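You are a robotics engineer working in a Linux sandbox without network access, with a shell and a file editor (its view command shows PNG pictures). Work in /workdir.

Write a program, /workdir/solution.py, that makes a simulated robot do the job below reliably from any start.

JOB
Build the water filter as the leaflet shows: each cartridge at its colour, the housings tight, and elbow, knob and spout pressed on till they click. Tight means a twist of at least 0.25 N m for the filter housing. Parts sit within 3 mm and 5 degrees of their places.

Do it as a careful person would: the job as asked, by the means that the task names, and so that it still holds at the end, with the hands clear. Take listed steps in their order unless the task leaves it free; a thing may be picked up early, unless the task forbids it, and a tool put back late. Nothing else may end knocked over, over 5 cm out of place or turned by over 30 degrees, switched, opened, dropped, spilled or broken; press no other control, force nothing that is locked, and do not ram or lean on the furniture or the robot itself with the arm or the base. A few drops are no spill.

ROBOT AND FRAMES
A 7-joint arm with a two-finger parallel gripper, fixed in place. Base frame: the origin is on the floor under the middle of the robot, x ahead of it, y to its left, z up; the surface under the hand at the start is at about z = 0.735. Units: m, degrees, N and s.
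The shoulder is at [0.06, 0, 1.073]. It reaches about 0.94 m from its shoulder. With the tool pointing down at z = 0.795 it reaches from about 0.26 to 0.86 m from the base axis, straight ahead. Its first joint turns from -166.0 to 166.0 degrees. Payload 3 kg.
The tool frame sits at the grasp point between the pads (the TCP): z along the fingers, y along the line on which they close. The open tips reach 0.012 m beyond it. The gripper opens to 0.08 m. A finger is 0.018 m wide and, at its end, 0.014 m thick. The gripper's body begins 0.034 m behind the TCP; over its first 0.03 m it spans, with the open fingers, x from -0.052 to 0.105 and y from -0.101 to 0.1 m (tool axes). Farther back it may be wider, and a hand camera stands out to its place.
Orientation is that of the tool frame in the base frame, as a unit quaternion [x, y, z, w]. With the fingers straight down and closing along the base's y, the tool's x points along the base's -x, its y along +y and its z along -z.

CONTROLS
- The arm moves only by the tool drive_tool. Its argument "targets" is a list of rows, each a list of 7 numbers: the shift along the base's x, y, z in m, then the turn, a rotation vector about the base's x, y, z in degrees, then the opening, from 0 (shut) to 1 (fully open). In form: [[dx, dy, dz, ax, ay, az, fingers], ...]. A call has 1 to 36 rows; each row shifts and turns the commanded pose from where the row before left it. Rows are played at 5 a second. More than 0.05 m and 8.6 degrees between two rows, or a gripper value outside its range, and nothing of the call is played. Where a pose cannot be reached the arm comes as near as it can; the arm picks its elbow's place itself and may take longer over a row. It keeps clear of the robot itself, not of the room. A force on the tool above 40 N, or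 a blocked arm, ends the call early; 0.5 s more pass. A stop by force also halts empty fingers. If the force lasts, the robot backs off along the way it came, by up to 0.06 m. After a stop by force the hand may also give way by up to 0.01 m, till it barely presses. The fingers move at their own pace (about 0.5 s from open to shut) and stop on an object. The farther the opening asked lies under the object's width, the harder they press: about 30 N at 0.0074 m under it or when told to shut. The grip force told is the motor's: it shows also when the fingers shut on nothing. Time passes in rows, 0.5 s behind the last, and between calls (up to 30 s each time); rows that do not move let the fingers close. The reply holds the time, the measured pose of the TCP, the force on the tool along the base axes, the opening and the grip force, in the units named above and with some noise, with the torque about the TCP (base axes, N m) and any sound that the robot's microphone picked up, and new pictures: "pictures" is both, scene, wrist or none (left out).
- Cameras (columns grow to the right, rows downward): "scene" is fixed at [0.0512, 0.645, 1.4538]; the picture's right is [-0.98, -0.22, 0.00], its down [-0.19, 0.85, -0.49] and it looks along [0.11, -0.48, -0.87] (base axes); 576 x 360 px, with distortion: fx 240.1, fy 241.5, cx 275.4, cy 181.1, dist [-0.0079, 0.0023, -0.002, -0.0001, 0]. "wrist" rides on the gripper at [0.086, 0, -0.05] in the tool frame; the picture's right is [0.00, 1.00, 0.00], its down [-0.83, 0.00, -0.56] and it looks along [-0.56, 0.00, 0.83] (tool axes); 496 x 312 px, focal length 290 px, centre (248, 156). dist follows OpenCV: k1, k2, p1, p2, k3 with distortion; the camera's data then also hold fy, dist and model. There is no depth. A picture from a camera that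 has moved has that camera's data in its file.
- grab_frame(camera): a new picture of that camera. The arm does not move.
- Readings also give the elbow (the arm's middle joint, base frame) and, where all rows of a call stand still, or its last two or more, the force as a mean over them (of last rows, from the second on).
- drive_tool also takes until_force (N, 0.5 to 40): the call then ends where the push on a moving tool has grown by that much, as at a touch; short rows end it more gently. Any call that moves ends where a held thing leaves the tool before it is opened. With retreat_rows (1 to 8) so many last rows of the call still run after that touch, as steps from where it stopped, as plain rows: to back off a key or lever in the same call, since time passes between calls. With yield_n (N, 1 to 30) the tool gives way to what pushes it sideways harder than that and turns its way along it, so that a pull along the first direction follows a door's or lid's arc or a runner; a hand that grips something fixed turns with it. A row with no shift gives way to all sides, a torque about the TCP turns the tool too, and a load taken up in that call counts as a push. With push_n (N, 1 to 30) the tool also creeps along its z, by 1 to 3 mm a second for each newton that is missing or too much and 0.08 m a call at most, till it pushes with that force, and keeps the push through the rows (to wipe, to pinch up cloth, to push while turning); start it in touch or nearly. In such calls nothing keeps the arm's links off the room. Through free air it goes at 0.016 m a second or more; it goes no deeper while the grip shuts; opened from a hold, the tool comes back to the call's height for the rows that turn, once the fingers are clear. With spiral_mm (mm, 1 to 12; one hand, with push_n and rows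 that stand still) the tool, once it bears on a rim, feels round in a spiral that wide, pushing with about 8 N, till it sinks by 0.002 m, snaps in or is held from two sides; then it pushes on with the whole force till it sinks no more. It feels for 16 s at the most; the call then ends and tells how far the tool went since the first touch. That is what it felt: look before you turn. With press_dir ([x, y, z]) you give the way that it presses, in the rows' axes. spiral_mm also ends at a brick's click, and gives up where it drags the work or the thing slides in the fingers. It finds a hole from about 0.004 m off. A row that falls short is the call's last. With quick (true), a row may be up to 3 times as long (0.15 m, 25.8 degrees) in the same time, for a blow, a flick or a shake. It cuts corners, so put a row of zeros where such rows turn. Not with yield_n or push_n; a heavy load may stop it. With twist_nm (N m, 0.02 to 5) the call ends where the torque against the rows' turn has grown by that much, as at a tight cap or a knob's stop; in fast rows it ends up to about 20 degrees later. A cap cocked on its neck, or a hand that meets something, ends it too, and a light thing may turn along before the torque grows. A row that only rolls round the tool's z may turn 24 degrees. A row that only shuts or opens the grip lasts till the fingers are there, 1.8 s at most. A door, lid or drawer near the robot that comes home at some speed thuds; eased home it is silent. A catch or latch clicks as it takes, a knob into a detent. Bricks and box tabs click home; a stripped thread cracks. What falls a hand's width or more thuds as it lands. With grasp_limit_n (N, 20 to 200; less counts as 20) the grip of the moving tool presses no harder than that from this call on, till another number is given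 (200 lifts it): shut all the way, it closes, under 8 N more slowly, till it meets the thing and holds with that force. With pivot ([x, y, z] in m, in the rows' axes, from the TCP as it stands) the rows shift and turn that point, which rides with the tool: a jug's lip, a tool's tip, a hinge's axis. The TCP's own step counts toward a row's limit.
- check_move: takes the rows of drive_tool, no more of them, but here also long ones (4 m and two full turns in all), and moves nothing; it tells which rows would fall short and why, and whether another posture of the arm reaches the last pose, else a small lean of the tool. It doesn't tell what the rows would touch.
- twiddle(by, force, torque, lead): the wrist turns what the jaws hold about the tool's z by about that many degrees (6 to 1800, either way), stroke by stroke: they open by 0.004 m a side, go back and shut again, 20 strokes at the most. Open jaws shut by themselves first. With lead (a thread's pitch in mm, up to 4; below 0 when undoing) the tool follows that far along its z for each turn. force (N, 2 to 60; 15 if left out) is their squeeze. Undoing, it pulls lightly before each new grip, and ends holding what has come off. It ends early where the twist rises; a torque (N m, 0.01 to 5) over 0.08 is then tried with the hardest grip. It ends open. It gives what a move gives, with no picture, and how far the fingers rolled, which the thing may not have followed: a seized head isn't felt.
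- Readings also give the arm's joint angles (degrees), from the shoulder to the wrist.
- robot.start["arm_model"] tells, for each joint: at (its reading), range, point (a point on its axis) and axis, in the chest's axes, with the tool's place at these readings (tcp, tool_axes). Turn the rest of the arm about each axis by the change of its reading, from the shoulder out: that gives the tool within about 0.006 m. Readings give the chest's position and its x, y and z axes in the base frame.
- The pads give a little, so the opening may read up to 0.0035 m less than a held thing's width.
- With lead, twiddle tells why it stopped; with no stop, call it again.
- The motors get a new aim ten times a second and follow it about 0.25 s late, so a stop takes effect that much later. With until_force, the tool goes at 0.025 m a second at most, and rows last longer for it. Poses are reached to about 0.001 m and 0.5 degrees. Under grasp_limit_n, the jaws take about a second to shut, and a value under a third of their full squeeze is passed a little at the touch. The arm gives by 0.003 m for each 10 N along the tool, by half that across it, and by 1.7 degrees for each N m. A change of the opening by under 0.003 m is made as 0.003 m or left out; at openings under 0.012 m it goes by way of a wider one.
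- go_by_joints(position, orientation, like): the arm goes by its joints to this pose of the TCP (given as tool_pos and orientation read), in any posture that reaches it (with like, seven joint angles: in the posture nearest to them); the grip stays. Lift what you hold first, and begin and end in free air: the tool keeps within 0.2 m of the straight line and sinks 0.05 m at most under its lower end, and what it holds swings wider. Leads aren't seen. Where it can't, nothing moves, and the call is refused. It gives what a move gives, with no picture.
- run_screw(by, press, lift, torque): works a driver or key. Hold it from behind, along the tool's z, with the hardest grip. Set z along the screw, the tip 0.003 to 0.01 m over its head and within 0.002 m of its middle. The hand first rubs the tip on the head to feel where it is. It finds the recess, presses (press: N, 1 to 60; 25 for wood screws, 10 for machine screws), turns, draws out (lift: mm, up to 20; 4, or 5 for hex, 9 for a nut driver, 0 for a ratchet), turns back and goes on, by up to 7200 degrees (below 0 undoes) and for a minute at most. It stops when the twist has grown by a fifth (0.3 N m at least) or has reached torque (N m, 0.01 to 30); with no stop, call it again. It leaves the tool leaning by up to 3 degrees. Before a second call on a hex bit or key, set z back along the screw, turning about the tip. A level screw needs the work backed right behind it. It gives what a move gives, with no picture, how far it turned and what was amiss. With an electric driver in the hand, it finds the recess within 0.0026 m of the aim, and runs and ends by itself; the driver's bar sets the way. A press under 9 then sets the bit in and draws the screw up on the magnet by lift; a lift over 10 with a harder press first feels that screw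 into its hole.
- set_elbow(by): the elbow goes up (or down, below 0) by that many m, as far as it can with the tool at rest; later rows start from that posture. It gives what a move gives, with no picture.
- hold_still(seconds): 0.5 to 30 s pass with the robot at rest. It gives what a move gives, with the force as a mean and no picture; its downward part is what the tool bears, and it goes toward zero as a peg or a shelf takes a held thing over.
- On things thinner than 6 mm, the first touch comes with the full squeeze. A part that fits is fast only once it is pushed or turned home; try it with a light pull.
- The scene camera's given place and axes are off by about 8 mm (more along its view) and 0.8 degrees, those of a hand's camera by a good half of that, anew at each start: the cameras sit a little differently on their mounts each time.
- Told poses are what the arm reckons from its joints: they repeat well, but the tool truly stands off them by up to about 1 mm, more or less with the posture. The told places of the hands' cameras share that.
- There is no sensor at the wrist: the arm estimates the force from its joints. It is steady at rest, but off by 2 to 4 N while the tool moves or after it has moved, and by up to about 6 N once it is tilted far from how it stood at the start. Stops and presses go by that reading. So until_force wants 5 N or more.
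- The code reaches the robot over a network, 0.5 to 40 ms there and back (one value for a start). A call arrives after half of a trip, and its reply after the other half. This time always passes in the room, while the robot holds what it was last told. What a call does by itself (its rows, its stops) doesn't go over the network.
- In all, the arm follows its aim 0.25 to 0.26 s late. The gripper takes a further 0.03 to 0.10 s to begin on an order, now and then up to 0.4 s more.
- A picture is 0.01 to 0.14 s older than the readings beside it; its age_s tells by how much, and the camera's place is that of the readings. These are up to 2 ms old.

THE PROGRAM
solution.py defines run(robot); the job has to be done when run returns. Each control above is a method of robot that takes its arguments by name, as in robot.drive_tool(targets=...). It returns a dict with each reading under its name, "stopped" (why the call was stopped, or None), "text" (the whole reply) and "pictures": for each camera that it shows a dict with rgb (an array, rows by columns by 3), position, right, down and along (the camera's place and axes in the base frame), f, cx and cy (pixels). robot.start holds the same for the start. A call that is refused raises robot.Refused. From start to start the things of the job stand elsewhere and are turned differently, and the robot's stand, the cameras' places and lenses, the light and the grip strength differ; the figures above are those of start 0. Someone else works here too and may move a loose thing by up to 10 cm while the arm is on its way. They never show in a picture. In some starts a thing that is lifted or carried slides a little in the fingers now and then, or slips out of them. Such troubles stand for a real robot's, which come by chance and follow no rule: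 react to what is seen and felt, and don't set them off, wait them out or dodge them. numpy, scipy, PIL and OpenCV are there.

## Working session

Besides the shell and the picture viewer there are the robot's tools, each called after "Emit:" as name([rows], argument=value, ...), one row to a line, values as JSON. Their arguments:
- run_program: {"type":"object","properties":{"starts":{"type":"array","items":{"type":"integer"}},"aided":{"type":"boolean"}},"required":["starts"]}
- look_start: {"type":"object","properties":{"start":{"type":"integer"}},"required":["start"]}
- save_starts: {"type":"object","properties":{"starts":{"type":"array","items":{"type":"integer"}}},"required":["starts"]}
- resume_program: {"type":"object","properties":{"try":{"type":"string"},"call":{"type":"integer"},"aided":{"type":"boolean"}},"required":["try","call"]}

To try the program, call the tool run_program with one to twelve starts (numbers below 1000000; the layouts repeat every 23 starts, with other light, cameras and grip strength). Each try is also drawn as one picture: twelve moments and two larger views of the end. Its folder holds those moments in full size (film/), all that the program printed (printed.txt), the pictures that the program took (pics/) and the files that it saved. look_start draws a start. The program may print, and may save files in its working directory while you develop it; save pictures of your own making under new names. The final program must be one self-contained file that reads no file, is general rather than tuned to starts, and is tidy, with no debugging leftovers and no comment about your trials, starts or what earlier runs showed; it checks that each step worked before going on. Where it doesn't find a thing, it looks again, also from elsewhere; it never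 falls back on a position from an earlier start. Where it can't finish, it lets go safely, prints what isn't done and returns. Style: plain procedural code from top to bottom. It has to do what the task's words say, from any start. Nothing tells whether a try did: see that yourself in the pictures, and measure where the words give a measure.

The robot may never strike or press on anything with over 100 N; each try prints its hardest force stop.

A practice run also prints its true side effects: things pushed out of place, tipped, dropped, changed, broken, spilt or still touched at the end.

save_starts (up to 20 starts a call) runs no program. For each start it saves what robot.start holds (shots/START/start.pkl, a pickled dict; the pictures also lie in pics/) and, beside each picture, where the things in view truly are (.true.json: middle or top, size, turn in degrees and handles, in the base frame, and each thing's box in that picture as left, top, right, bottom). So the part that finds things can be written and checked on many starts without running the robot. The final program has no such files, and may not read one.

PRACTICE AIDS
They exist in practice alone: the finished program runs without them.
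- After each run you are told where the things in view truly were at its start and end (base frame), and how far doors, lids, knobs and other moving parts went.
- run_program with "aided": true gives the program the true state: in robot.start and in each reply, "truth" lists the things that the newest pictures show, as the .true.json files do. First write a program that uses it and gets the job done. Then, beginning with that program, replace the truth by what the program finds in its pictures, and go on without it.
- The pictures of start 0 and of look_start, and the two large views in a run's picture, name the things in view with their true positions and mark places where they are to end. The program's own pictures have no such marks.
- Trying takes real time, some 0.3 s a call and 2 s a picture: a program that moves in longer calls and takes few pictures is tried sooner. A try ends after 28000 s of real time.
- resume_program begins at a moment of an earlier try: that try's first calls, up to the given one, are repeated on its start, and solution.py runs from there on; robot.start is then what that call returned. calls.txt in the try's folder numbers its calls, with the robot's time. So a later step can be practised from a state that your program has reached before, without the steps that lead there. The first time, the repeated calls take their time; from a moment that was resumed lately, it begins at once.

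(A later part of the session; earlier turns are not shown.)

Emit:
run_program(starts=[23,24,25,26,27,28,31,34,37,41,43,44], aided=true)

```text
start 23: the program ran to its end; ended at 1876 s after 787 calls; force stops 0; side effects: none; picture: runs/035_start23/film.png
truly, at the start (base frame, m): filter base middle [0.651, 0.495, 0.783], turned -45.0 degrees; housing seal middle [0.443, 0.511, 0.762], turned -45.0 degrees; sediment cartridge middle [0.898, 0.206, 0.784], turned -104.0 degrees; housing seal middle [0.506, 0.449, 0.762], turned -45.0 degrees; carbon cartridge middle [0.741, 0.231, 0.796], turned 53.0 degrees; housing seal middle [0.568, 0.387, 0.762], turned -45.0 degrees; mineral cartridge middle [0.697, 0.049, 0.751], turned 136.0 degrees; filter housing middle [0.479, 0.777, 0.774], turned 58.0 degrees; filter housing middle [0.421, 0.616, 0.808], turned -45.0 degrees; filter housing middle [0.343, 0.657, 0.774], turned -146.0 degrees; spout middle [0.841, 0.308, 0.845], turned -85.0 degrees; tap knob middle [0.694, 0.3, 0.756], turned 148.0 degrees; inlet elbow middle [0.63, 0.326, 0.763], turned -135.0 degrees; seal rest middle [0.506, 0.449, 0.753], turned -45.0 degrees
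truly, at the end (base frame, m): filter base middle [0.651, 0.495, 0.783], turned -45.0 degrees; housing seal middle [0.714, 0.431, 0.784], turned -85.0 degrees; sediment cartridge middle [0.587, 0.559, 0.848], turned -44.0 degrees; housing seal middle [0.587, 0.559, 0.784], turned -44.0 degrees; carbon cartridge middle [0.65, 0.495, 0.848], turned 71.0 degrees; housing seal middle [0.65, 0.495, 0.784], turned -52.0 degrees; mineral cartridge middle [0.714, 0.431, 0.848], turned -55.0 degrees; filter housing middle [0.714, 0.432, 0.848], turned 68.0 degrees; filter housing middle [0.587, 0.559, 0.848], turned -63.0 degrees; filter housing middle [0.651, 0.495, 0.848], turned -119.0 degrees; spout middle [0.756, 0.379, 0.867], turned -45.0 degrees; tap knob middle [0.742, 0.365, 0.791], turned 147.0 degrees; inlet elbow middle [0.536, 0.61, 0.797], turned -45.0 degrees; seal rest middle [0.506, 0.449, 0.753], turned -45.0 degrees
7  The water filter is built.
cpu 216 calls 787 pictures 214 t 1876.4 MB 242 forced {'elbow': 1, 'knob': 1, 'spout': 1}

start 24: the program ran to its end; ended at 2744 s after 1135 calls; force stops 0; side effects: none; picture: runs/035_start24/film.png
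truly, at the start (base frame, m): filter base middle [0.65, 0.488, 0.783], turned -46.0 degrees; housing seal middle [0.443, 0.506, 0.762], turned -46.0 degrees; sediment cartridge middle [0.88, 0.15, 0.784], turned 24.0 degrees; housing seal middle [0.505, 0.444, 0.762], turned -46.0 degrees; carbon cartridge middle [0.714, 0.206, 0.796], turned -151.0 degrees; housing seal middle [0.566, 0.381, 0.762], turned -46.0 degrees; mineral cartridge middle [0.744, 0.155, 0.796], turned 4.0 degrees; filter housing middle [0.506, 0.749, 0.774], turned -124.0 degrees; filter housing middle [0.477, 0.65, 0.774], turned 25.0 degrees; filter housing middle [0.319, 0.612, 0.808], turned -46.0 degrees; spout middle [0.839, 0.299, 0.845], turned -86.0 degrees; tap knob middle [0.691, 0.287, 0.756], turned 172.0 degrees; inlet elbow middle [0.641, 0.322, 0.76], turned 135.0 degrees; seal rest middle [0.505, 0.444, 0.753], turned -46.0 degrees
truly, at the end (base frame, m): filter base middle [0.65, 0.487, 0.783], turned -46.0 degrees; housing seal middle [0.712, 0.423, 0.784], turned -41.0 degrees; sediment cartridge middle [0.587, 0.552, 0.848], turned 135.0 degrees; housing seal middle [0.586, 0.552, 0.784], turned -30.0 degrees; carbon cartridge middle [0.65, 0.488, 0.848], turned -132.0 degrees; housing seal middle [0.649, 0.487, 0.784], turned -46.0 degrees; mineral cartridge middle [0.713, 0.423, 0.848], turned 38.0 degrees; filter housing middle [0.712, 0.423, 0.848], turned -172.0 degrees; filter housing middle [0.65, 0.487, 0.848], turned 60.0 degrees; filter housing middle [0.587, 0.552, 0.848], turned -78.0 degrees; spout middle [0.754, 0.286, 0.771], turned -40.0 degrees; tap knob middle [0.74, 0.356, 0.791], turned -136.0 degrees; inlet elbow middle [0.536, 0.604, 0.797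], turned -46.0 degrees; seal rest middle [0.504, 0.443, 0.753], turned -46.0 degrees
12  Not done: spout
cpu 448 calls 1135 pictures 366 t 2743.9 MB 295 forced {'elbow': 1, 'knob': 1, 'spout': 1}

start 25: the program ran to its end; ended at 2153 s after 894 calls; force stops 0; side effects: none; picture: runs/035_start25/film.png
truly, at the start (base frame, m): filter base middle [0.651, 0.495, 0.783], turned -45.0 degrees; housing seal middle [0.443, 0.511, 0.762], turned -45.0 degrees; sediment cartridge middle [0.843, 0.134, 0.784], turned -116.0 degrees; housing seal middle [0.506, 0.449, 0.762], turned -45.0 degrees; carbon cartridge middle [0.73, 0.205, 0.796], turned -114.0 degrees; housing seal middle [0.568, 0.387, 0.762], turned -45.0 degrees; mineral cartridge middle [0.68, 0.109, 0.784], turned -41.0 degrees; filter housing middle [0.366, 0.785, 0.768], turned 135.0 degrees; filter housing middle [0.421, 0.616, 0.808], turned -45.0 degrees; filter housing middle [0.321, 0.566, 0.774], turned -28.0 degrees; spout middle [0.841, 0.308, 0.845], turned -85.0 degrees; tap knob middle [0.665, 0.283, 0.756], turned -45.0 degrees; inlet elbow middle [0.63, 0.326, 0.763], turned -135.0 degrees; seal rest middle [0.506, 0.449, 0.753], turned -45.0 degrees
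truly, at the end (base frame, m): filter base middle [0.651, 0.494, 0.783], turned -45.0 degrees; housing seal middle [0.714, 0.43, 0.784], turned -50.0 degrees; sediment cartridge middle [0.588, 0.558, 0.848], turned -95.0 degrees; carbon cartridge middle [0.651, 0.494, 0.848], turned -91.0 degrees; housing seal middle [0.652, 0.494, 0.784], turned -55.0 degrees; mineral cartridge middle [0.715, 0.431, 0.848], turned 110.0 degrees; filter housing middle [0.714, 0.431, 0.848], turned 162.0 degrees; filter housing middle [0.587, 0.558, 0.848], turned -70.0 degrees; filter housing middle [0.651, 0.494, 0.848], turned 68.0 degrees; spout middle [0.756, 0.378, 0.867], turned -46.0 degrees; tap knob middle [0.742, 0.364, 0.791], turned -53.0 degrees; inlet elbow middle [0.536, 0.61, 0.797], turned -44.0 degrees; seal rest middle [0.507, 0.448, 0.753], turned -45.0 degrees
14  The water filter is built.
cpu 296 calls 894 pictures 246 t 2153.5 MB 244 forced {'elbow': 1, 'knob': 1, 'spout': 1}

start 26: the program ran to its end; ended at 2027 s after 835 calls; force stops 0; side effects: none; picture: runs/035_start26/film.png
truly, at the start (base frame, m): filter base middle [0.701, -0.117, 0.783], turned -91.0 degrees; housing seal middle [0.57, 0.044, 0.762], turned -91.0 degrees; sediment cartridge middle [0.634, -0.526, 0.784], turned 36.0 degrees; housing seal middle [0.568, -0.044, 0.762], turned -91.0 degrees; carbon cartridge middle [0.544, -0.366, 0.796], turned 71.0 degrees; housing seal middle [0.566, -0.132, 0.762], turned -91.0 degrees; mineral cartridge middle [0.535, -0.417, 0.796], turned 94.0 degrees; filter housing middle [0.782, 0.199, 0.774], turned 145.0 degrees; filter housing middle [0.698, 0.153, 0.774], turned 169.0 degrees; filter housing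 middle [0.548, 0.18, 0.774], turned -53.0 degrees; spout middle [0.698, -0.384, 0.845], turned -131.0 degrees; tap knob middle [0.587, -0.269, 0.756], turned 5.0 degrees; inlet elbow middle [0.564, -0.219, 0.763], turned 179.0 degrees; seal rest middle [0.568, -0.044, 0.753], turned -91.0 degrees
truly, at the end (base frame, m): filter base middle [0.702, -0.117, 0.783], turned -91.0 degrees; housing seal middle [0.7, -0.208, 0.784], turned -135.0 degrees; sediment cartridge middle [0.704, -0.027, 0.848], turned 80.0 degrees; housing seal middle [0.704, -0.028, 0.784], turned -104.0 degrees; carbon cartridge middle [0.701, -0.117, 0.848], turned 100.0 degrees; housing seal middle [0.702, -0.118, 0.784], turned -99.0 degrees; mineral cartridge middle [0.7, -0.208, 0.848], turned 129.0 degrees; filter housing middle [0.702, -0.117, 0.848], turned -90.0 degrees; filter housing middle [0.704, -0.027, 0.848], turned -86.0 degrees; filter housing middle [0.7, -0.207, 0.848], turned -106.0 degrees; spout middle [0.816, -0.327, 0.777], turned -106.0 degrees; tap knob middle [0.671, -0.274, 0.791], turned 1.0 degrees; inlet elbow middle [0.705, 0.045, 0.797], turned -91.0 degrees; seal rest middle [0.568, -0.043, 0.753], turned -91.0 degrees
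7  Not done: spout
cpu 273 calls 835 pictures 245 t 2026.8 MB 253 forced {'knob': 1, 'spout': 1}

start 27: the program ran to its end; ended at 2516 s after 1034 calls; force stops 0; side effects: none; picture: runs/035_start27/film.png
truly, at the start (base frame, m): filter base middle [0.686, 0.389, 0.783], turned -45.0 degrees; housing seal middle [0.479, 0.405, 0.762], turned -45.0 degrees; sediment cartridge middle [0.924, 0.078, 0.784], turned -165.0 degrees; housing seal middle [0.541, 0.343, 0.762], turned -45.0 degrees; carbon cartridge middle [0.76, 0.124, 0.796], turned 51.0 degrees; housing seal middle [0.603, 0.281, 0.762], turned -45.0 degrees; mineral cartridge middle [0.848, 0.046, 0.796], turned -168.0 degrees; filter housing middle [0.503, 0.658, 0.774], turned 14.0 degrees; filter housing middle [0.437, 0.487, 0.774], turned 150.0 degrees; filter housing middle [0.321, 0.515, 0.773], turned -132.0 degrees; spout middle [0.876, 0.202, 0.845], turned -85.0 degrees; tap knob middle [0.7, 0.177, 0.756], turned -45.0 degrees; inlet elbow middle [0.665, 0.22, 0.763], turned -135.0 degrees; seal rest middle [0.541, 0.343, 0.753], turned -45.0 degrees; walnut pastry board middle [0.658, 0.36, 0.741], turned -45.0 degrees
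truly, at the end (base frame, m): filter base middle [0.687, 0.389, 0.783], turned -45.0 degrees; housing seal middle [0.751, 0.324, 0.784], turned -123.0 degrees; sediment cartridge middle [0.623, 0.452, 0.848], turned -85.0 degrees; housing seal middle [0.623, 0.452, 0.784], turned -49.0 degrees; carbon cartridge middle [0.686, 0.389, 0.848], turned 68.0 degrees; housing seal middle [0.687, 0.388, 0.784], turned -75.0 degrees; mineral cartridge middle [0.75, 0.325, 0.848], turned -164.0 degrees; filter housing middle [0.75, 0.325, 0.848], turned 52.0 degrees; filter housing middle [0.623, 0.452, 0.848], turned 2.0 degrees; filter housing middle [0.687, 0.389, 0.848], turned 9.0 degrees; spout middle [0.922, 0.33, 0.752], turned 40.0 degrees; tap knob middle [0.778, 0.259, 0.791], turned -7.0 degrees; inlet elbow middle [0.572, 0.504, 0.797], turned -46.0 degrees; seal rest middle [0.542, 0.342, 0.753], turned -45.0 degrees; walnut pastry board middle [0.658, 0.361, 0.741], turned -45.0 degrees
11  Not done: spout
cpu 352 calls 1034 pictures 318 t 2515.8 MB 300 forced {'elbow': 1, 'knob': 1, 'spout': 1}

start 28: the program ran to its end; ended at 1978 s after 822 calls; force stops 0; side effects: none; picture: runs/035_start28/film.png
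truly, at the start (base frame, m): filter base middle [0.651, 0.424, 0.783], turned -45.0 degrees; housing seal middle [0.443, 0.441, 0.762], turned -45.0 degrees; sediment cartridge middle [0.853, 0.126, 0.796], turned 138.0 degrees; housing seal middle [0.506, 0.378, 0.762], turned -45.0 degrees; carbon cartridge middle [0.681, 0.108, 0.796], turned -115.0 degrees; housing seal middle [0.568, 0.316, 0.762], turned -45.0 degrees; mineral cartridge middle [0.824, 0.044, 0.784], turned -85.0 degrees; filter housing middle [0.494, 0.658, 0.774], turned 100.0 degrees; filter housing middle [0.421, 0.545, 0.808], turned -45.0 degrees; filter housing middle [0.28, 0.517, 0.773], turned -112.0 degrees; spout middle [0.841, 0.237, 0.845], turned -85.0 degrees; tap knob middle [0.682, 0.216, 0.756], turned 148.0 degrees; inlet elbow middle [0.656, 0.271, 0.76], turned 54.0 degrees
truly, at the end (base frame, m): filter base middle [0.65, 0.424, 0.783], turned -45.0 degrees; sediment cartridge middle [0.586, 0.487, 0.848], turned -163.0 degrees; housing seal middle [0.587, 0.487, 0.784], turned -50.0 degrees; carbon cartridge middle [0.649, 0.424, 0.848], turned -88.0 degrees; housing seal middle [0.65, 0.423, 0.784], turned -61.0 degrees; mineral cartridge middle [0.713, 0.36, 0.848], turned -75.0 degrees; filter housing middle [0.713, 0.36, 0.848], turned 15.0 degrees; filter housing middle [0.586, 0.487, 0.848], turned -61.0 degrees; filter housing middle [0.65, 0.424, 0.848], turned 53.0 degrees; spout middle [0.756, 0.308, 0.867], turned -45.0 degrees; tap knob middle [0.742, 0.294, 0.791], turned 144.0 degrees; inlet elbow middle [0.535, 0.539, 0.797], turned -45.0 degrees
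8  The water filter is built.
cpu 258 calls 822 pictures 226 t 1978.1 MB 242 forced {'elbow': 1, 'knob': 1, 'spout': 1}

start 31: the program ran to its end; ended at 454 s after 219 calls; force stops 0; side effects: none; picture: runs/035_start31/film.png
truly, at the start (base frame, m): filter base middle [0.71, -0.16, 0.783], turned -90.0 degrees; housing seal middle [0.575, -0.002, 0.762], turned -90.0 degrees; sediment cartridge middle [0.593, -0.539, 0.784], turned 160.0 degrees; housing seal middle [0.575, -0.09, 0.762], turned -90.0 degrees; carbon cartridge middle [0.535, -0.417, 0.796], turned 134.0 degrees; housing seal middle [0.575, -0.178, 0.762], turned -90.0 degrees; mineral cartridge middle [0.487, -0.513, 0.784], turned 41.0 degrees; filter housing middle [0.804, 0.155, 0.774], turned 137.0 degrees; filter housing middle [0.645, 0.131, 0.774], turned 36.0 degrees; filter housing middle [0.549, 0.178, 0.774], turned -180.0 degrees; spout middle [0.712, -0.427, 0.845], turned -130.0 degrees; tap knob middle [0.57, -0.32, 0.756], turned -90.0 degrees; inlet elbow middle [0.576, -0.265, 0.763], turned 180.0 degrees
truly, at the end (base frame, m): filter base middle [0.71, -0.16, 0.783], turned -90.0 degrees; housing seal middle [0.711, -0.249, 0.784], turned -136.0 degrees; sediment cartridge middle [0.593, -0.539, 0.784], turned 160.0 degrees; housing seal middle [0.709, -0.071, 0.784], turned -92.0 degrees; carbon cartridge middle [0.71, -0.16, 0.848], turned 164.0 degrees; housing seal middle [0.71, -0.161, 0.784], turned -105.0 degrees; mineral cartridge middle [0.487, -0.513, 0.784], turned 41.0 degrees; filter housing middle [0.804, 0.155, 0.774], turned 137.0 degrees; filter housing middle [0.645, 0.131, 0.774], turned 36.0 degrees; filter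 housing middle [0.549, 0.178, 0.774], turned -180.0 degrees; spout middle [0.71, -0.425, 0.844], turned -130.0 degrees; tap knob middle [0.57, -0.32, 0.756], turned -90.0 degrees; inlet elbow middle [0.576, -0.265, 0.763], turned 180.0 degrees; spout stand middle [0.74, -0.45, 0.762], turned -90.0 degrees; walnut pastry board middle [0.67, -0.16, 0.741], turned -90.0 degrees; seal rest middle [0.575, -0.091, 0.753], turned -90.0 degrees
0  ^^^^^^^^^^^^^^^^^^
  File "solution.py", line 880, in promising
    hint = in_batches(lambda some: belief(job, views, masks, colour, some[:, None] + core).mean(1), places, 20000)
  File "solution.py", line 74, in in_batches
    return np.concatenate([function(rows[first:first + size]) for first in range(0, len(rows), size)])
                           ~~~~~~~~^^^^^^^^^^^^^^^^^^^^^^^^^^
  File "solution.py", line 880, in <lambda>
    hint = in_batches(lambda some: belief(job, views, masks, colour, some[:, None] + core).mean(1), places, 20000)
                                   ^^^^^^^^^^^^^^^^^^^^^^^^^^^^^^^^^^^^^^^^^^^^^^^^^^^^^^^^^^^^
AttributeError: 'float' object has no attribute 'mean'


cpu 103 calls 219 pictures 64 t 453.7 MB 234 forced {}

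start 34: the program ran to its end; ended at 2843 s after 1235 calls; force stops 0; side effects: filter housing2 on the floor; picture: runs/035_start34/film.png
truly, at the start (base frame, m): filter base middle [0.702, 0.484, 0.783], turned -50.0 degrees; housing seal middle [0.479, 0.476, 0.762], turned -45.0 degrees; sediment cartridge middle [0.93, 0.15, 0.784], turned 44.0 degrees; housing seal middle [0.541, 0.414, 0.762], turned -45.0 degrees; carbon cartridge middle [0.716, 0.17, 0.796], turned -58.0 degrees; housing seal middle [0.603, 0.351, 0.762], turned -45.0 degrees; mineral cartridge middle [0.762, 0.034, 0.784], turned -75.0 degrees; filter housing middle [0.423, 0.774, 0.768], turned 135.0 degrees; filter housing middle [0.456, 0.58, 0.808], turned -45.0 degrees; filter housing middle [0.368, 0.629, 0.774], turned 135.0 degrees; spout middle [0.876, 0.272, 0.845], turned -85.0 degrees; tap knob middle [0.7, 0.247, 0.756], turned -45.0 degrees; inlet elbow middle [0.685, 0.32, 0.76], turned 141.0 degrees
truly, at the end (base frame, m): filter base middle [0.703, 0.485, 0.783], turned -50.0 degrees; housing seal middle [0.761, 0.416, 0.784], turned -47.0 degrees; sediment cartridge middle [0.645, 0.553, 0.848], turned 119.0 degrees; housing seal middle [0.645, 0.554, 0.784], turned 153.0 degrees; carbon cartridge middle [0.703, 0.485, 0.848], turned -120.0 degrees; housing seal middle [0.703, 0.485, 0.784], turned 159.0 degrees; mineral cartridge middle [0.761, 0.415, 0.848], turned -107.0 degrees; filter housing middle [0.703, 0.485, 0.848], turned -168.0 degrees; filter housing middle [0.645, 0.554, 0.848], turned -142.0 degrees; filter housing middle [0.42, -0.256, 0.028], turned 171.0 degrees; spout middle [0.798, 0.36, 0.867], turned -50.0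 degrees; tap knob middle [0.783, 0.347, 0.791], turned -129.0 degrees; inlet elbow middle [0.598, 0.609, 0.797], turned -50.0 degrees
14  Not done: housing
cpu 366 calls 1235 pictures 374 t 2843.3 MB 259 forced {'elbow': 1, 'knob': 1, 'spout': 1}

start 37: the program ran to its end; ended at 1989 s after 809 calls; force stops 0; side effects: none; picture: runs/035_start37/film.png
truly, at the start (base frame, m): filter base middle [0.728, 0.342, 0.783], turned -45.0 degrees; housing seal middle [0.521, 0.358, 0.762], turned -45.0 degrees; sediment cartridge middle [0.956, -0.004, 0.784], turned -108.0 degrees; housing seal middle [0.583, 0.295, 0.762], turned -45.0 degrees; carbon cartridge middle [0.81, 0.098, 0.796], turned -59.0 degrees; housing seal middle [0.645, 0.233, 0.762], turned -45.0 degrees; mineral cartridge middle [0.858, -0.022, 0.796], turned -125.0 degrees; filter housing middle [0.458, 0.62, 0.769], turned 135.0 degrees; filter housing middle [0.498, 0.462, 0.808], turned -45.0 degrees; filter housing middle [0.421, 0.514, 0.773], turned 135.0 degrees; spout middle [0.919, 0.155, 0.845], turned -85.0 degrees; tap knob middle [0.742, 0.13, 0.756], turned -45.0 degrees; inlet elbow middle [0.707, 0.172, 0.763], turned -135.0 degrees; seal rest middle [0.583, 0.295, 0.753], turned -45.0 degrees
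truly, at the end (base frame, m): filter base middle [0.728, 0.342, 0.783], turned -45.0 degrees; housing seal middle [0.792, 0.279, 0.784], turned -68.0 degrees; sediment cartridge middle [0.665, 0.405, 0.848], turned -165.0 degrees; housing seal middle [0.665, 0.405, 0.784], turned -66.0 degrees; carbon cartridge middle [0.729, 0.342, 0.848], turned -35.0 degrees; housing seal middle [0.729, 0.342, 0.784], turned -73.0 degrees; mineral cartridge middle [0.792, 0.279, 0.848], turned -118.0 degrees; filter housing middle [0.792, 0.278, 0.848], turned 54.0 degrees; filter housing middle [0.664, 0.405, 0.848], turned -61.0 degrees; filter housing middle [0.728, 0.342, 0.848], turned -172.0 degrees; spout middle [0.83, 0.138, 0.756], turned -151.0 degrees; tap knob middle [0.82, 0.212, 0.791], turned 68.0 degrees; inlet elbow middle [0.613, 0.457, 0.797], turned -45.0 degrees; seal rest middle [0.587, 0.293, 0.753], turned -45.0 degrees
9  Not done: spout
cpu 294 calls 809 pictures 225 t 1989.0 MB 243 forced {'elbow': 1, 'knob': 1, 'spout': 1}

start 41: the program ran to its end; ended at 2481 s after 1041 calls; force stops 0; side effects: none; picture: runs/035_start41/film.png
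truly, at the start (base frame, m): filter base middle [0.629, 0.465, 0.783], turned 121.0 degrees; housing seal middle [0.408, 0.476, 0.762], turned -45.0 degrees; sediment cartridge middle [0.784, 0.159, 0.796], turned 12.0 degrees; housing seal middle [0.47, 0.414, 0.762], turned -45.0 degrees; carbon cartridge middle [0.611, 0.141, 0.784], turned -61.0 degrees; housing seal middle [0.532, 0.351, 0.762], turned -45.0 degrees; mineral cartridge middle [0.716, 0.035, 0.784], turned 93.0 degrees; filter housing middle [0.3, 0.734, 0.762], turned -115.0 degrees; filter housing middle [0.385, 0.581, 0.808], turned -45.0 degrees; filter housing middle [0.297, 0.539, 0.774], turned 15.0 degrees; spout middle [0.806, 0.273, 0.845], turned -85.0 degrees; tap knob middle [0.629, 0.247, 0.756], turned -45.0 degrees; inlet elbow middle [0.603, 0.301, 0.76], turned 50.0 degrees; seal rest middle [0.47, 0.414, 0.753], turned -45.0 degrees
truly, at the end (base frame, m): filter base middle [0.63, 0.466, 0.783], turned 121.0 degrees; housing seal middle [0.585, 0.544, 0.784], turned -72.0 degrees; sediment cartridge middle [0.675, 0.388, 0.848], turned -1.0 degrees; housing seal middle [0.63, 0.466, 0.784], turned -59.0 degrees; carbon cartridge middle [0.629, 0.466, 0.848], turned -86.0 degrees; housing seal middle [0.675, 0.388, 0.784], turned -80.0 degrees; mineral cartridge middle [0.583, 0.543, 0.848], turned 135.0 degrees; filter housing middle [0.584, 0.543, 0.848], turned -142.0 degrees; filter housing middle [0.675, 0.388, 0.848], turned -87.0 degrees; filter housing middle [0.63, 0.466, 0.848], turned 9.0 degrees; spout middle [0.746, 0.323, 0.774], turned -1.0 degrees; tap knob middle [0.675, 0.586, 0.757], turned 162.0 degrees; inlet elbow middle [0.712, 0.326, 0.797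], turned 120.0 degrees; seal rest middle [0.473, 0.413, 0.753], turned -46.0 degrees
9  Not done: knob, spout
cpu 304 calls 1041 pictures 345 t 2481.3 MB 249 forced {'elbow': 1, 'knob': 1, 'spout': 1}

start 43: the program ran to its end; ended at 2811 s after 1096 calls; force stops 0; side effects: none; picture: runs/035_start43/film.png
truly, at the start (base frame, m): filter base middle [0.685, 0.373, 0.783], turned -46.0 degrees; housing seal middle [0.478, 0.392, 0.762], turned -46.0 degrees; sediment cartridge middle [0.944, 0.057, 0.784], turned 106.0 degrees; housing seal middle [0.539, 0.329, 0.762], turned -46.0 degrees; carbon cartridge middle [0.719, 0.053, 0.796], turned 66.0 degrees; housing seal middle [0.601, 0.266, 0.762], turned -46.0 degrees; mineral cartridge middle [0.804, 0.073, 0.796], turned -88.0 degrees; filter housing middle [0.464, 0.624, 0.773], turned 162.0 degrees; filter housing middle [0.501, 0.543, 0.774], turned -29.0 degrees; filter housing middle [0.347, 0.481, 0.774], turned 107.0 degrees; spout middle [0.873, 0.185, 0.845], turned -86.0 degrees; tap knob middle [0.708, 0.155, 0.756], turned -11.0 degrees; inlet elbow middle [0.676, 0.235, 0.76], turned 5.0 degrees; seal rest middle [0.539, 0.329, 0.753], turned -46.0 degrees; walnut pastry board middle [0.656, 0.345, 0.741], turned -46.0 degrees
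truly, at the end (base frame, m): filter base middle [0.685, 0.374, 0.783], turned -46.0 degrees; housing seal middle [0.748, 0.311, 0.784], turned -63.0 degrees; sediment cartridge middle [0.622, 0.438, 0.848], turned -167.0 degrees; housing seal middle [0.622, 0.438, 0.784], turned -49.0 degrees; carbon cartridge middle [0.685, 0.373, 0.848], turned 92.0 degrees; housing seal middle [0.686, 0.374, 0.784], turned -59.0 degrees; mineral cartridge middle [0.748, 0.31, 0.848], turned -79.0 degrees; filter housing middle [0.685, 0.374, 0.848], turned -111.0 degrees; filter housing middle [0.622, 0.438, 0.848], turned -60.0 degrees; filter housing middle [0.748, 0.31, 0.848], turned 30.0 degrees; spout middle [0.79, 0.257, 0.867], turned -45.0 degrees; tap knob middle [0.775, 0.243, 0.791], turned 4.0 degrees; inlet elbow middle [0.608, 0.511, 0.791], turned -96.0 degrees; seal rest middle [0.541, 0.328, 0.753], turned -46.0 degrees; walnut pastry board middle [0.657, 0.345, 0.741], turned -46.0 degrees
12  Not done: elbow
cpu 523 calls 1096 pictures 356 t 2810.6 MB 294 forced {'elbow': 1, 'knob': 1, 'spout': 1}

start 44: the program ran to its end; ended at 1921 s after 814 calls; force stops 0; side effects: none; picture: runs/035_start44/film.png
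truly, at the start (base frame, m): filter base middle [0.651, 0.424, 0.783], turned -45.0 degrees; housing seal middle [0.443, 0.44, 0.762], turned -45.0 degrees; sediment cartridge middle [0.856, 0.075, 0.784], turned -84.0 degrees; housing seal middle [0.506, 0.378, 0.762], turned -45.0 degrees; carbon cartridge middle [0.693, 0.102, 0.796], turned -24.0 degrees; housing seal middle [0.568, 0.316, 0.762], turned -45.0 degrees; mineral cartridge middle [0.72, 0.025, 0.784], turned -138.0 degrees; filter housing middle [0.348, 0.68, 0.762], turned 32.0 degrees; filter housing middle [0.416, 0.582, 0.774], turned 41.0 degrees; filter housing middle [0.289, 0.515, 0.773], turned -135.0 degrees; spout middle [0.841, 0.237, 0.845], turned -85.0 degrees; tap knob middle [0.665, 0.212, 0.756], turned -45.0 degrees; inlet elbow middle [0.63, 0.255, 0.763], turned -135.0 degrees; seal rest middle [0.506, 0.378, 0.753], turned -45.0 degrees; walnut pastry board middle [0.622, 0.396, 0.741], turned -45.0 degrees
truly, at the end (base frame, m): filter base middle [0.65, 0.423, 0.783], turned -45.0 degrees; housing seal middle [0.714, 0.36, 0.784], turned -69.0 degrees; sediment cartridge middle [0.586, 0.487, 0.848], turned 1.0 degrees; carbon cartridge middle [0.65, 0.423, 0.848], turned 6.0 degrees; housing seal middle [0.65, 0.423, 0.784], turned -68.0 degrees; mineral cartridge middle [0.714, 0.359, 0.848], turned -106.0 degrees; filter housing middle [0.65, 0.423, 0.848], turned 8.0 degrees; filter housing middle [0.587, 0.487, 0.848], turned -90.0 degrees; filter housing middle [0.714, 0.36, 0.848], turned 178.0 degrees; spout middle [0.756, 0.307, 0.867], turned -45.0 degrees; tap knob middle [0.742, 0.293, 0.791], turned -63.0 degrees; inlet elbow middle [0.535, 0.539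, 0.797], turned -46.0 degrees; seal rest middle [0.506, 0.378, 0.753], turned -45.0 degrees; walnut pastry board middle [0.622, 0.396, 0.741], turned -45.0 degrees
7  The water filter is built.
cpu 248 calls 814 pictures 220 t 1921.0 MB 241 forced {'elbow': 1, 'knob': 1, 'spout': 1}
```

```bash
cd /workdir && ls && wc -l src/*.py && cat build.sh && cat src/10_frames.py src/20_parts.py src/30_arm.py
```

```text
__pycache__
a.txt
b.txt
ba.py
build.sh
crops.py
dbg2.py
dbg3.py
dbg4.py
dbg5.py
dbg_plan.py
e1.py
ed.py
exp_common.py
geo.py
geo1.py
geo2.py
he.npy
lay.py
lib0.py
mkset.py
mkset2.py
mont.py
off.py
ortho.py
pics
rj.py
rl.py
runs
see.py
seelog.py
shots
showtruth.py
solution.py
src
src_bak1
src_bak2
src_bak3
src_bak4
src_bak5
src_bak6
src_bak7
start0
t1.py
t10.py
t11.py
t12.py
t13.py
t14.py
t15.py
t16.py
t17.py
t18.py
t19.py
t2.py
t20.py
t21.py
t3.py
t3b.py
t4.py
t5.py
t6.py
t7.py
t8.py
t9.py
t_cal.py
t_cmd.py
t_find.py
t_grip.py
t_held.py
t_plan.py
t_shape.py
t_stub.py
v
    78 src/10_frames.py
   100 src/20_parts.py
   120 src/30_arm.py
   154 src/40_motion.py
   199 src/50_pictures.py
   277 src/60_finding.py
   180 src/65_looking.py
   271 src/70_planning.py
   182 src/80_handling.py
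   250 src/85_fitting.py
   106 src/90_run.py
    94 src/dev.py
    45 src/exp_seal.py
    31 src/exp_survey.py
  2087 total
#!/bin/bash
cd /workdir
case $1 in
 final) cat src/[0-9]*.py | grep -v '# DEBUG' > solution.py;;
 dev) cat src/[0-9]*.py src/dev.py > solution.py;;
 drops) (cat src/[0-9]*.py src/dev.py; echo "DROPS = $2") > solution.py;;
 resume) (cat src/[0-9]*.py src/dev.py; echo "RESUME = ('/workdir/runs/$2', $3); DROPS = ${4:-dict()}") > solution.py;;
 *) cat "$@" src/dev.py > solution.py;;
esac
python3 -m py_compile solution.py
"""Builds the water filter: seals, cartridges, housings, elbow, knob and spout, in that order.

Lengths are in millimetres and angles in degrees. A pose is a 4 x 4 matrix in the robot's base
frame; a part's own frame sits in the middle of its foot, with z along its axis.
"""
from functools import partial

import cv2
import numpy as np
from scipy.ndimage import maximum_filter1d
from scipy.spatial.transform import Rotation

# ---------------------------------------------------------------------------- poses

UP = np.array([0.0, 0.0, 1.0])
DOWN = np.diag([-1.0, 1.0, -1.0, 1.0])


def unit(v):
    return v / (np.linalg.norm(v, axis=-1, keepdims=True) + 1e-12)


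def wrap(angle):
    return (angle + 180) % 360 - 180


def shift(x=0.0, y=0.0, z=0.0):
    offset = np.stack(np.broadcast_arrays(x, y, z), -1)
    pose = np.tile(np.eye(4), offset.shape[:-1] + (1, 1))
    pose[..., :3, 3] = offset
    return pose


def turn(x=0.0, y=0.0, z=0.0):
    vector = np.stack(np.broadcast_arrays(x, y, z), -1).astype(float)
    pose = np.tile(np.eye(4), vector.shape[:-1] + (1, 1))
    matrices = Rotation.from_rotvec(vector.reshape(-1, 3), degrees=True).as_matrix()
    pose[..., :3, :3] = matrices.reshape(vector.shape[:-1] + (3, 3))
    return pose


def inverse(pose):
    return np.linalg.inv(pose)


def carry(pose, points):
    """Points given in the frame of a pose (or of many poses), in the frame outside it."""
    points = np.asarray(points, float)
    if points.ndim == 1:
        return pose[..., :3, :3] @ points + pose[..., :3, 3]
    return points @ np.swapaxes(pose[..., :3, :3], -1, -2) + pose[..., None, :3, 3]


def heading(vector):
    return np.degrees(np.arctan2(vector[..., 1], vector[..., 0]))


def angle_between(a, b):
    return np.degrees(np.arccos(np.clip(np.sum(unit(a) * unit(b), -1), -1, 1)))


def step_between(a, b):
    """Shift and rotation vector, along the base's axes, that lead from one pose to another."""
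    rotation = Rotation.from_matrix(b[:3, :3] @ a[:3, :3].T)
    return b[:3, 3] - a[:3, 3], rotation.as_rotvec(degrees=True)


def grid(*axes):
    return [values.ravel() for values in np.meshgrid(*axes, indexing='ij')]


def in_batches(function, rows, size):
    """A function's results for many rows, worked out a few at a time to spare memory."""
    return np.concatenate([function(rows[first:first + size]) for first in range(0, len(rows), size)])


SPINS = turn(z=np.arange(0, 360, 7.5))

# ---------------------------------------------------------------------------- the things

TABLE = 735.0
BOARD = 747.0
SLAB = 34.0
BOSS_TOP = 52.0
BOSSES = (-90.0, 0.0, 90.0)
NOZZLE = (0, -70, 111)


def tube(start, end, radius, colour, bore=0.0, edges='sides foot top'):
    """A cylinder; edges names those of its outlines that show well in a picture."""
    start, end = np.array(start, float), np.array(end, float)
    swing = unit(np.cross(UP, end - start)) * angle_between(UP, end - start)
    return {'pose': shift(*(start + end) / 2) @ turn(*swing), 'half': (radius, np.linalg.norm(end - start) / 2),
            'bore': bore, 'colour': colour, 'edges': edges}


def post(x, y, low, high, radius, colour, **details):
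    return tube((x, y, low), (x, y, high), radius, colour, **details)


def block(middle, half, colour, rounding=0.0):
    return {'pose': shift(*middle), 'half': half, 'rounding': rounding, 'colour': colour, 'edges': 'outline'}


def on_bend(angle):
    """A point on the middle line of the spout's bend."""
    return 0, -35 + 35 * np.cos(np.radians(angle)), 130 + 35 * np.sin(np.radians(angle))


def spout_shape():
    line = [(0, 0, 38), *map(on_bend, range(0, 181, 20)), NOZZLE]
    return [post(0, 0, 0, 30, 12.5, 'chrome', edges='sides foot')] + [
        dict(tube(a, b, 5, 'chrome', edges='sides'), padding=13) for a, b in zip(line, line[1:])]


SHAPES = {
    'board': [block((0, 0, -6), (360, 165, 6), 'walnut')],
    'leaflet': [dict(block((0, 0, 0), (225, 6, 156), 'print'), pose=shift(0, 255, 120) @ turn(x=-30))],
    'base': [block((0, 0, 17), (185, 50, 17), 'white', rounding=5),
             post(-157, 0, SLAB, 46.5, 6.1, 'blue'),
             post(157, -27, SLAB, 44, 3.7, 'brass'),
             post(157, 24, SLAB, 50, 5, 'chrome', edges=''),
             *[post(x, 0, SLAB, BOSS_TOP, 21, 'white', edges='') for x in BOSSES],
             *[post(x, 0, BOSS_TOP, 72, 5.7, 'white', edges='') for x in BOSSES]],
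    'rest': [block((0, 0, 6), (125, 16, 6), 'white')],
    'stand': [block((0, 0, 6), (45, 45, 6), 'pine'), post(0, 0, 12, 31, 4, 'pine', edges='')],
    'seal': [post(0, 0, 0.3, 5.7, 28.3, 'black', bore=22.6, edges='foot top bore')],
    'sediment': [post(0, 0, 0, 97.5, 17.3, 'white', bore=7.5, edges='sides foot top bore')],
    'carbon': [post(0, 0, 0, 97.5, 17.3, 'black', bore=7.5)],
    'mineral': [post(0, 0, 0, 97.5, 17.3, 'orange', bore=7.5, edges='sides foot top bore')],
    'housing': [post(0, 0, 0, 19.3, 28.8, 'blue', bore=23),
                post(0, 0, 19.3, 112, 26.8, 'clear', edges='sides'),
                post(0, 0, 112, 121, 22, 'clear', edges='')],
    'elbow': [post(0, 0, 0.4, 31.2, 12.9, 'grey'),
              tube((-20.2, 0, 23.6), (-12, 0, 23.6), 6.5, 'grey', edges='sides'),
              tube((-23.9, 0, 23.6), (-20.2, 0, 23.6), 7, 'blue')],
    'knob': [post(0, 0, 0.6, 16.1, 13.5, 'blue')],
    'spout': spout_shape(),
}
CHANNEL = [block((0, 0, 2), (125, 12, 2), 'white')] + [block((0, y, 6), (125, 3, 6), 'white') for y in (-15, 15)]
TABLE_TOP = block((700, 0, TABLE - 100), (3000, 3000, 100), 'pine')
CARTRIDGES = ('sediment', 'carbon', 'mineral')
LENGTHS = {'seal': 6, 'housing': 121, 'elbow': 31, 'knob': 19, 'spout': 170, **dict.fromkeys(CARTRIDGES, 97.5)}
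FLAT_TILTS = {'knob': 90.0, 'spout': 93.3}
CORE_HEIGHTS = {'base': 30, 'rest': 6, 'stand': 10, 'housing': 28, 'knob': 10, 'elbow': 13, 'seal': 3}


def new_thing(kind, pose=np.eye(4)):
    return {'kind': kind, 'shape': SHAPES[kind], 'pose': pose, 'score': 0.0,
            'misses': [], 'doubts': [], 'failures': 0, 'fast': False}


def solids_of(things):
    return [dict(piece, pose=thing['pose'] @ piece['pose']) for thing in things for piece in thing['shape']]


def things_but(job, *left_out):
    return [thing for thing in job['things'] if all(thing is not other for other in left_out)]


def middle_of(thing):
    return carry(thing['pose'], UP * LENGTHS.get(thing['kind'], SLAB) / 2)


def heights_of(part):
    """Heights of the lowest and the highest point of a part."""
    spans = [piece['pose'][2, 3] + np.array([-1, 1]) * np.dot(piece['half'], (np.hypot(*piece['pose'][2, :2]), abs(piece['pose'][2, 2])))
             for piece in solids_of([part])]
    return np.min(spans), np.max(spans)


def obstacles(job, *left_out):
    """The solids to keep clear of; thin pipes are padded, lest they slip between the points that stand for the hand."""
    things = things_but(job, job['held'], *left_out)
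    solids = solids_of([dict(thing, shape=CHANNEL) if thing['kind'] == 'rest' else thing for thing in things])
    return [TABLE_TOP] + [dict(solid, half=np.add(solid['half'], solid.get('padding', 0))) for solid in solids]


# ---------------------------------------------------------------------------- the arm

SHOULDER = np.array([60.0, 0.0, 1073.0])
UPPER_ARM, FOREARM, WRIST_OFFSET, TOOL_LENGTH = 326.6, 392.8, 88.0, 207.0
CAMERA_PITCH = 55.75
CAMERA_MOUNT = shift(86, 0, -50) @ turn(y=CAMERA_PITCH - 90) @ turn(z=90)


def posture(tools):
    """Wrist, elbow, spare reach and the three wrist angles of the arm with its elbow up."""
    along = tools[..., :3, 2]
    flange = tools[..., :3, 3] - TOOL_LENGTH * along
    wrist = flange
    for _ in range(5):
        line = wrist - SHOULDER
        length = np.linalg.norm(line, axis=-1, keepdims=True)
        line = line / length
        above = unit(UP - line[..., 2:] * line)
        dip = np.arccos(np.clip((length ** 2 + FOREARM ** 2 - UPPER_ARM ** 2) / (2 * length * FOREARM), -1, 1))
        elbow = wrist - FOREARM * (np.cos(dip) * line - np.sin(dip) * above)
        dip = np.maximum(dip, 0.1) + np.radians(12.1)
        forward = np.cos(dip) * line - np.sin(dip) * above
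        side = unit(forward - np.sum(forward * along, -1, keepdims=True) * along)
        wrist = flange - WRIST_OFFSET * side
    under = -np.sin(dip) * line - np.cos(dip) * above
    roll = np.degrees(np.arctan2(np.sum(tools[..., :3, 1] * side, -1), -np.sum(tools[..., :3, 0] * side, -1)))
    return {'wrist': wrist, 'elbow': elbow,
            'spare': UPPER_ARM + FOREARM - np.linalg.norm(wrist - SHOULDER, axis=-1),
            'swing': angle_between(along - np.sum(along * forward, -1, keepdims=True) * forward, under),
            'bend': angle_between(forward, along),
            'roll': wrap(roll + 45) - 45}


def strain(tools):
    """Zero for an easy posture, rising to one at the limits of the arm and above one beyond them."""
    arm = posture(tools)
    straight = np.maximum(20 - arm['bend'], 0)
    limits = [(45 - arm['spare']) / 43, (arm['spare'] - 370) / 60, (arm['swing'] - 60 + 4 * straight) / 45,
              (45 - arm['bend'] - 0.8 * straight) / 29, (arm['bend'] - 125) / 25, (np.abs(arm['roll'] + 45) - 100) / 57]
    return np.maximum(np.max(limits, 0), 0)


def polar(tool):
    """A tool pose as bearing, radius, height, yaw and the two parts of its tilt."""
    offset = tool[:3, 3] - SHOULDER
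    bearing = heading(offset)
    local = turn(z=-bearing) @ tool @ DOWN
    tilt = unit(np.cross(UP, local[:3, 2])) * angle_between(UP, local[:3, 2])
    yaw = heading((turn(*-tilt) @ local)[:3, 0])
    roll = posture(tool)['roll']
    return np.array([bearing, np.hypot(*offset[:2]), tool[2, 3], wrap(yaw + roll) - roll, tilt[0], tilt[1]])


def from_polar(values):
    bearing, radius, height, yaw, tilt_x, tilt_y = np.asarray(values).T
    return shift(SHOULDER[0]) @ turn(z=bearing) @ shift(radius, 0, height) @ turn(tilt_x, tilt_y) @ turn(z=yaw) @ DOWN


def drawn_in(values):
    """Tool poses for rows of polar values, drawn towards the robot where the arm is too short."""
    values = np.array(values)
    for _ in range(4):
        values[:, 1] -= np.maximum(4 - posture(from_polar(values))['spare'], 0)
    return from_polar(values)


def box_points(xs, ys, zs):
    """Points on the faces of a box, given the values to sample along each axis."""
    points = np.stack(grid(xs, ys, zs), 1)
    return points[((points == points.min(0)) | (points == points.max(0))).any(1)]


def finger_points(opening):
    outline = [(0, 12), (7, 12), (14, 12), (0, 3), (15, 3), (0, -8), (17, -8), (21, -20), (27, -33)]
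    return np.array([(x, side * (opening / 2 + y), z) for x in (-9, -3, 3, 9) for side in (-1, 1) for y, z in outline])


def body_points():
    across = np.linspace(-102, 102, 17)
    palm = [(x, y, z) for x, z in ((0, -34), (11, -34), (-11, -34), (21, -35), (-21, -35)) for y in across]
    shell = box_points((-1, 0, 1), across[::2], (-50, -68, -86, -105))
    shell[:, 0] *= 23 + 9 * (1 - np.abs(shell[:, 1]) / 102)
    plug = box_points((-52, -38), (-19, -6, 6, 19), (-45, -62, -80, -100))
    camera = [(x, y, z) for x, z in ((45, -56), (58, -60), (72, -62), (86, -57), (99, -50), (104, -58), (110, -66),
                                     (100, -80), (88, -95)) for y in (-16, -5, 5, 16)]
    angle, depth = grid(np.radians(np.arange(0, 360, 30)), (-125, -150, -180, -215, -250))
    flange = np.stack([58 * np.cos(angle), 58 * np.sin(angle), depth], 1)
    return np.vstack([palm, shell, plug, camera, flange])


BODY_POINTS = body_points()


def gaps(points, solids):
    """Distance from each point to the nearest solid, negative inside one."""
    flat = points.reshape(-1, 3).astype(np.float32)
    nearest = np.full(len(flat), 1000.0, np.float32)
    for solid in solids:
        pose, half = solid['pose'], solid['half']
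        local = np.abs((flat - pose[:3, 3].astype(np.float32)) @ pose[:3, :3].astype(np.float32))
        if len(half) == 2:
            out = [np.hypot(local[:, 0], local[:, 1]) - half[0], local[:, 2] - half[1]]
        else:
            out = [local[:, k] - half[k] for k in range(3)]
        distance = np.sqrt(sum(np.maximum(v, 0) ** 2 for v in out)) + np.minimum(np.maximum.reduce(out), 0)
        np.minimum(nearest, distance, out=nearest, casting='unsafe')
    return nearest.reshape(points.shape[:-1])


def clearance(tools, solids, points):
    """For each tool pose, the least gap that the given points of the hand and the arm leave to the solids."""
    arm = posture(tools)
    links = arm['wrist'][:, None] + np.linspace(0, 1, 6)[:, None] * (arm['elbow'] - arm['wrist'])[:, None]
    middle = tools[:, :3, 3].mean(0)
    spread = np.linalg.norm(tools[:, :3, 3] - middle, axis=1).max() + 320
    near = [solid for solid in solids if gaps(middle, [solid]) < spread]
    hand = in_batches(lambda some: gaps(carry(some, points), near).min(1), tools, 200)
    return np.minimum(hand, gaps(links, solids).min(1) - 75)
```

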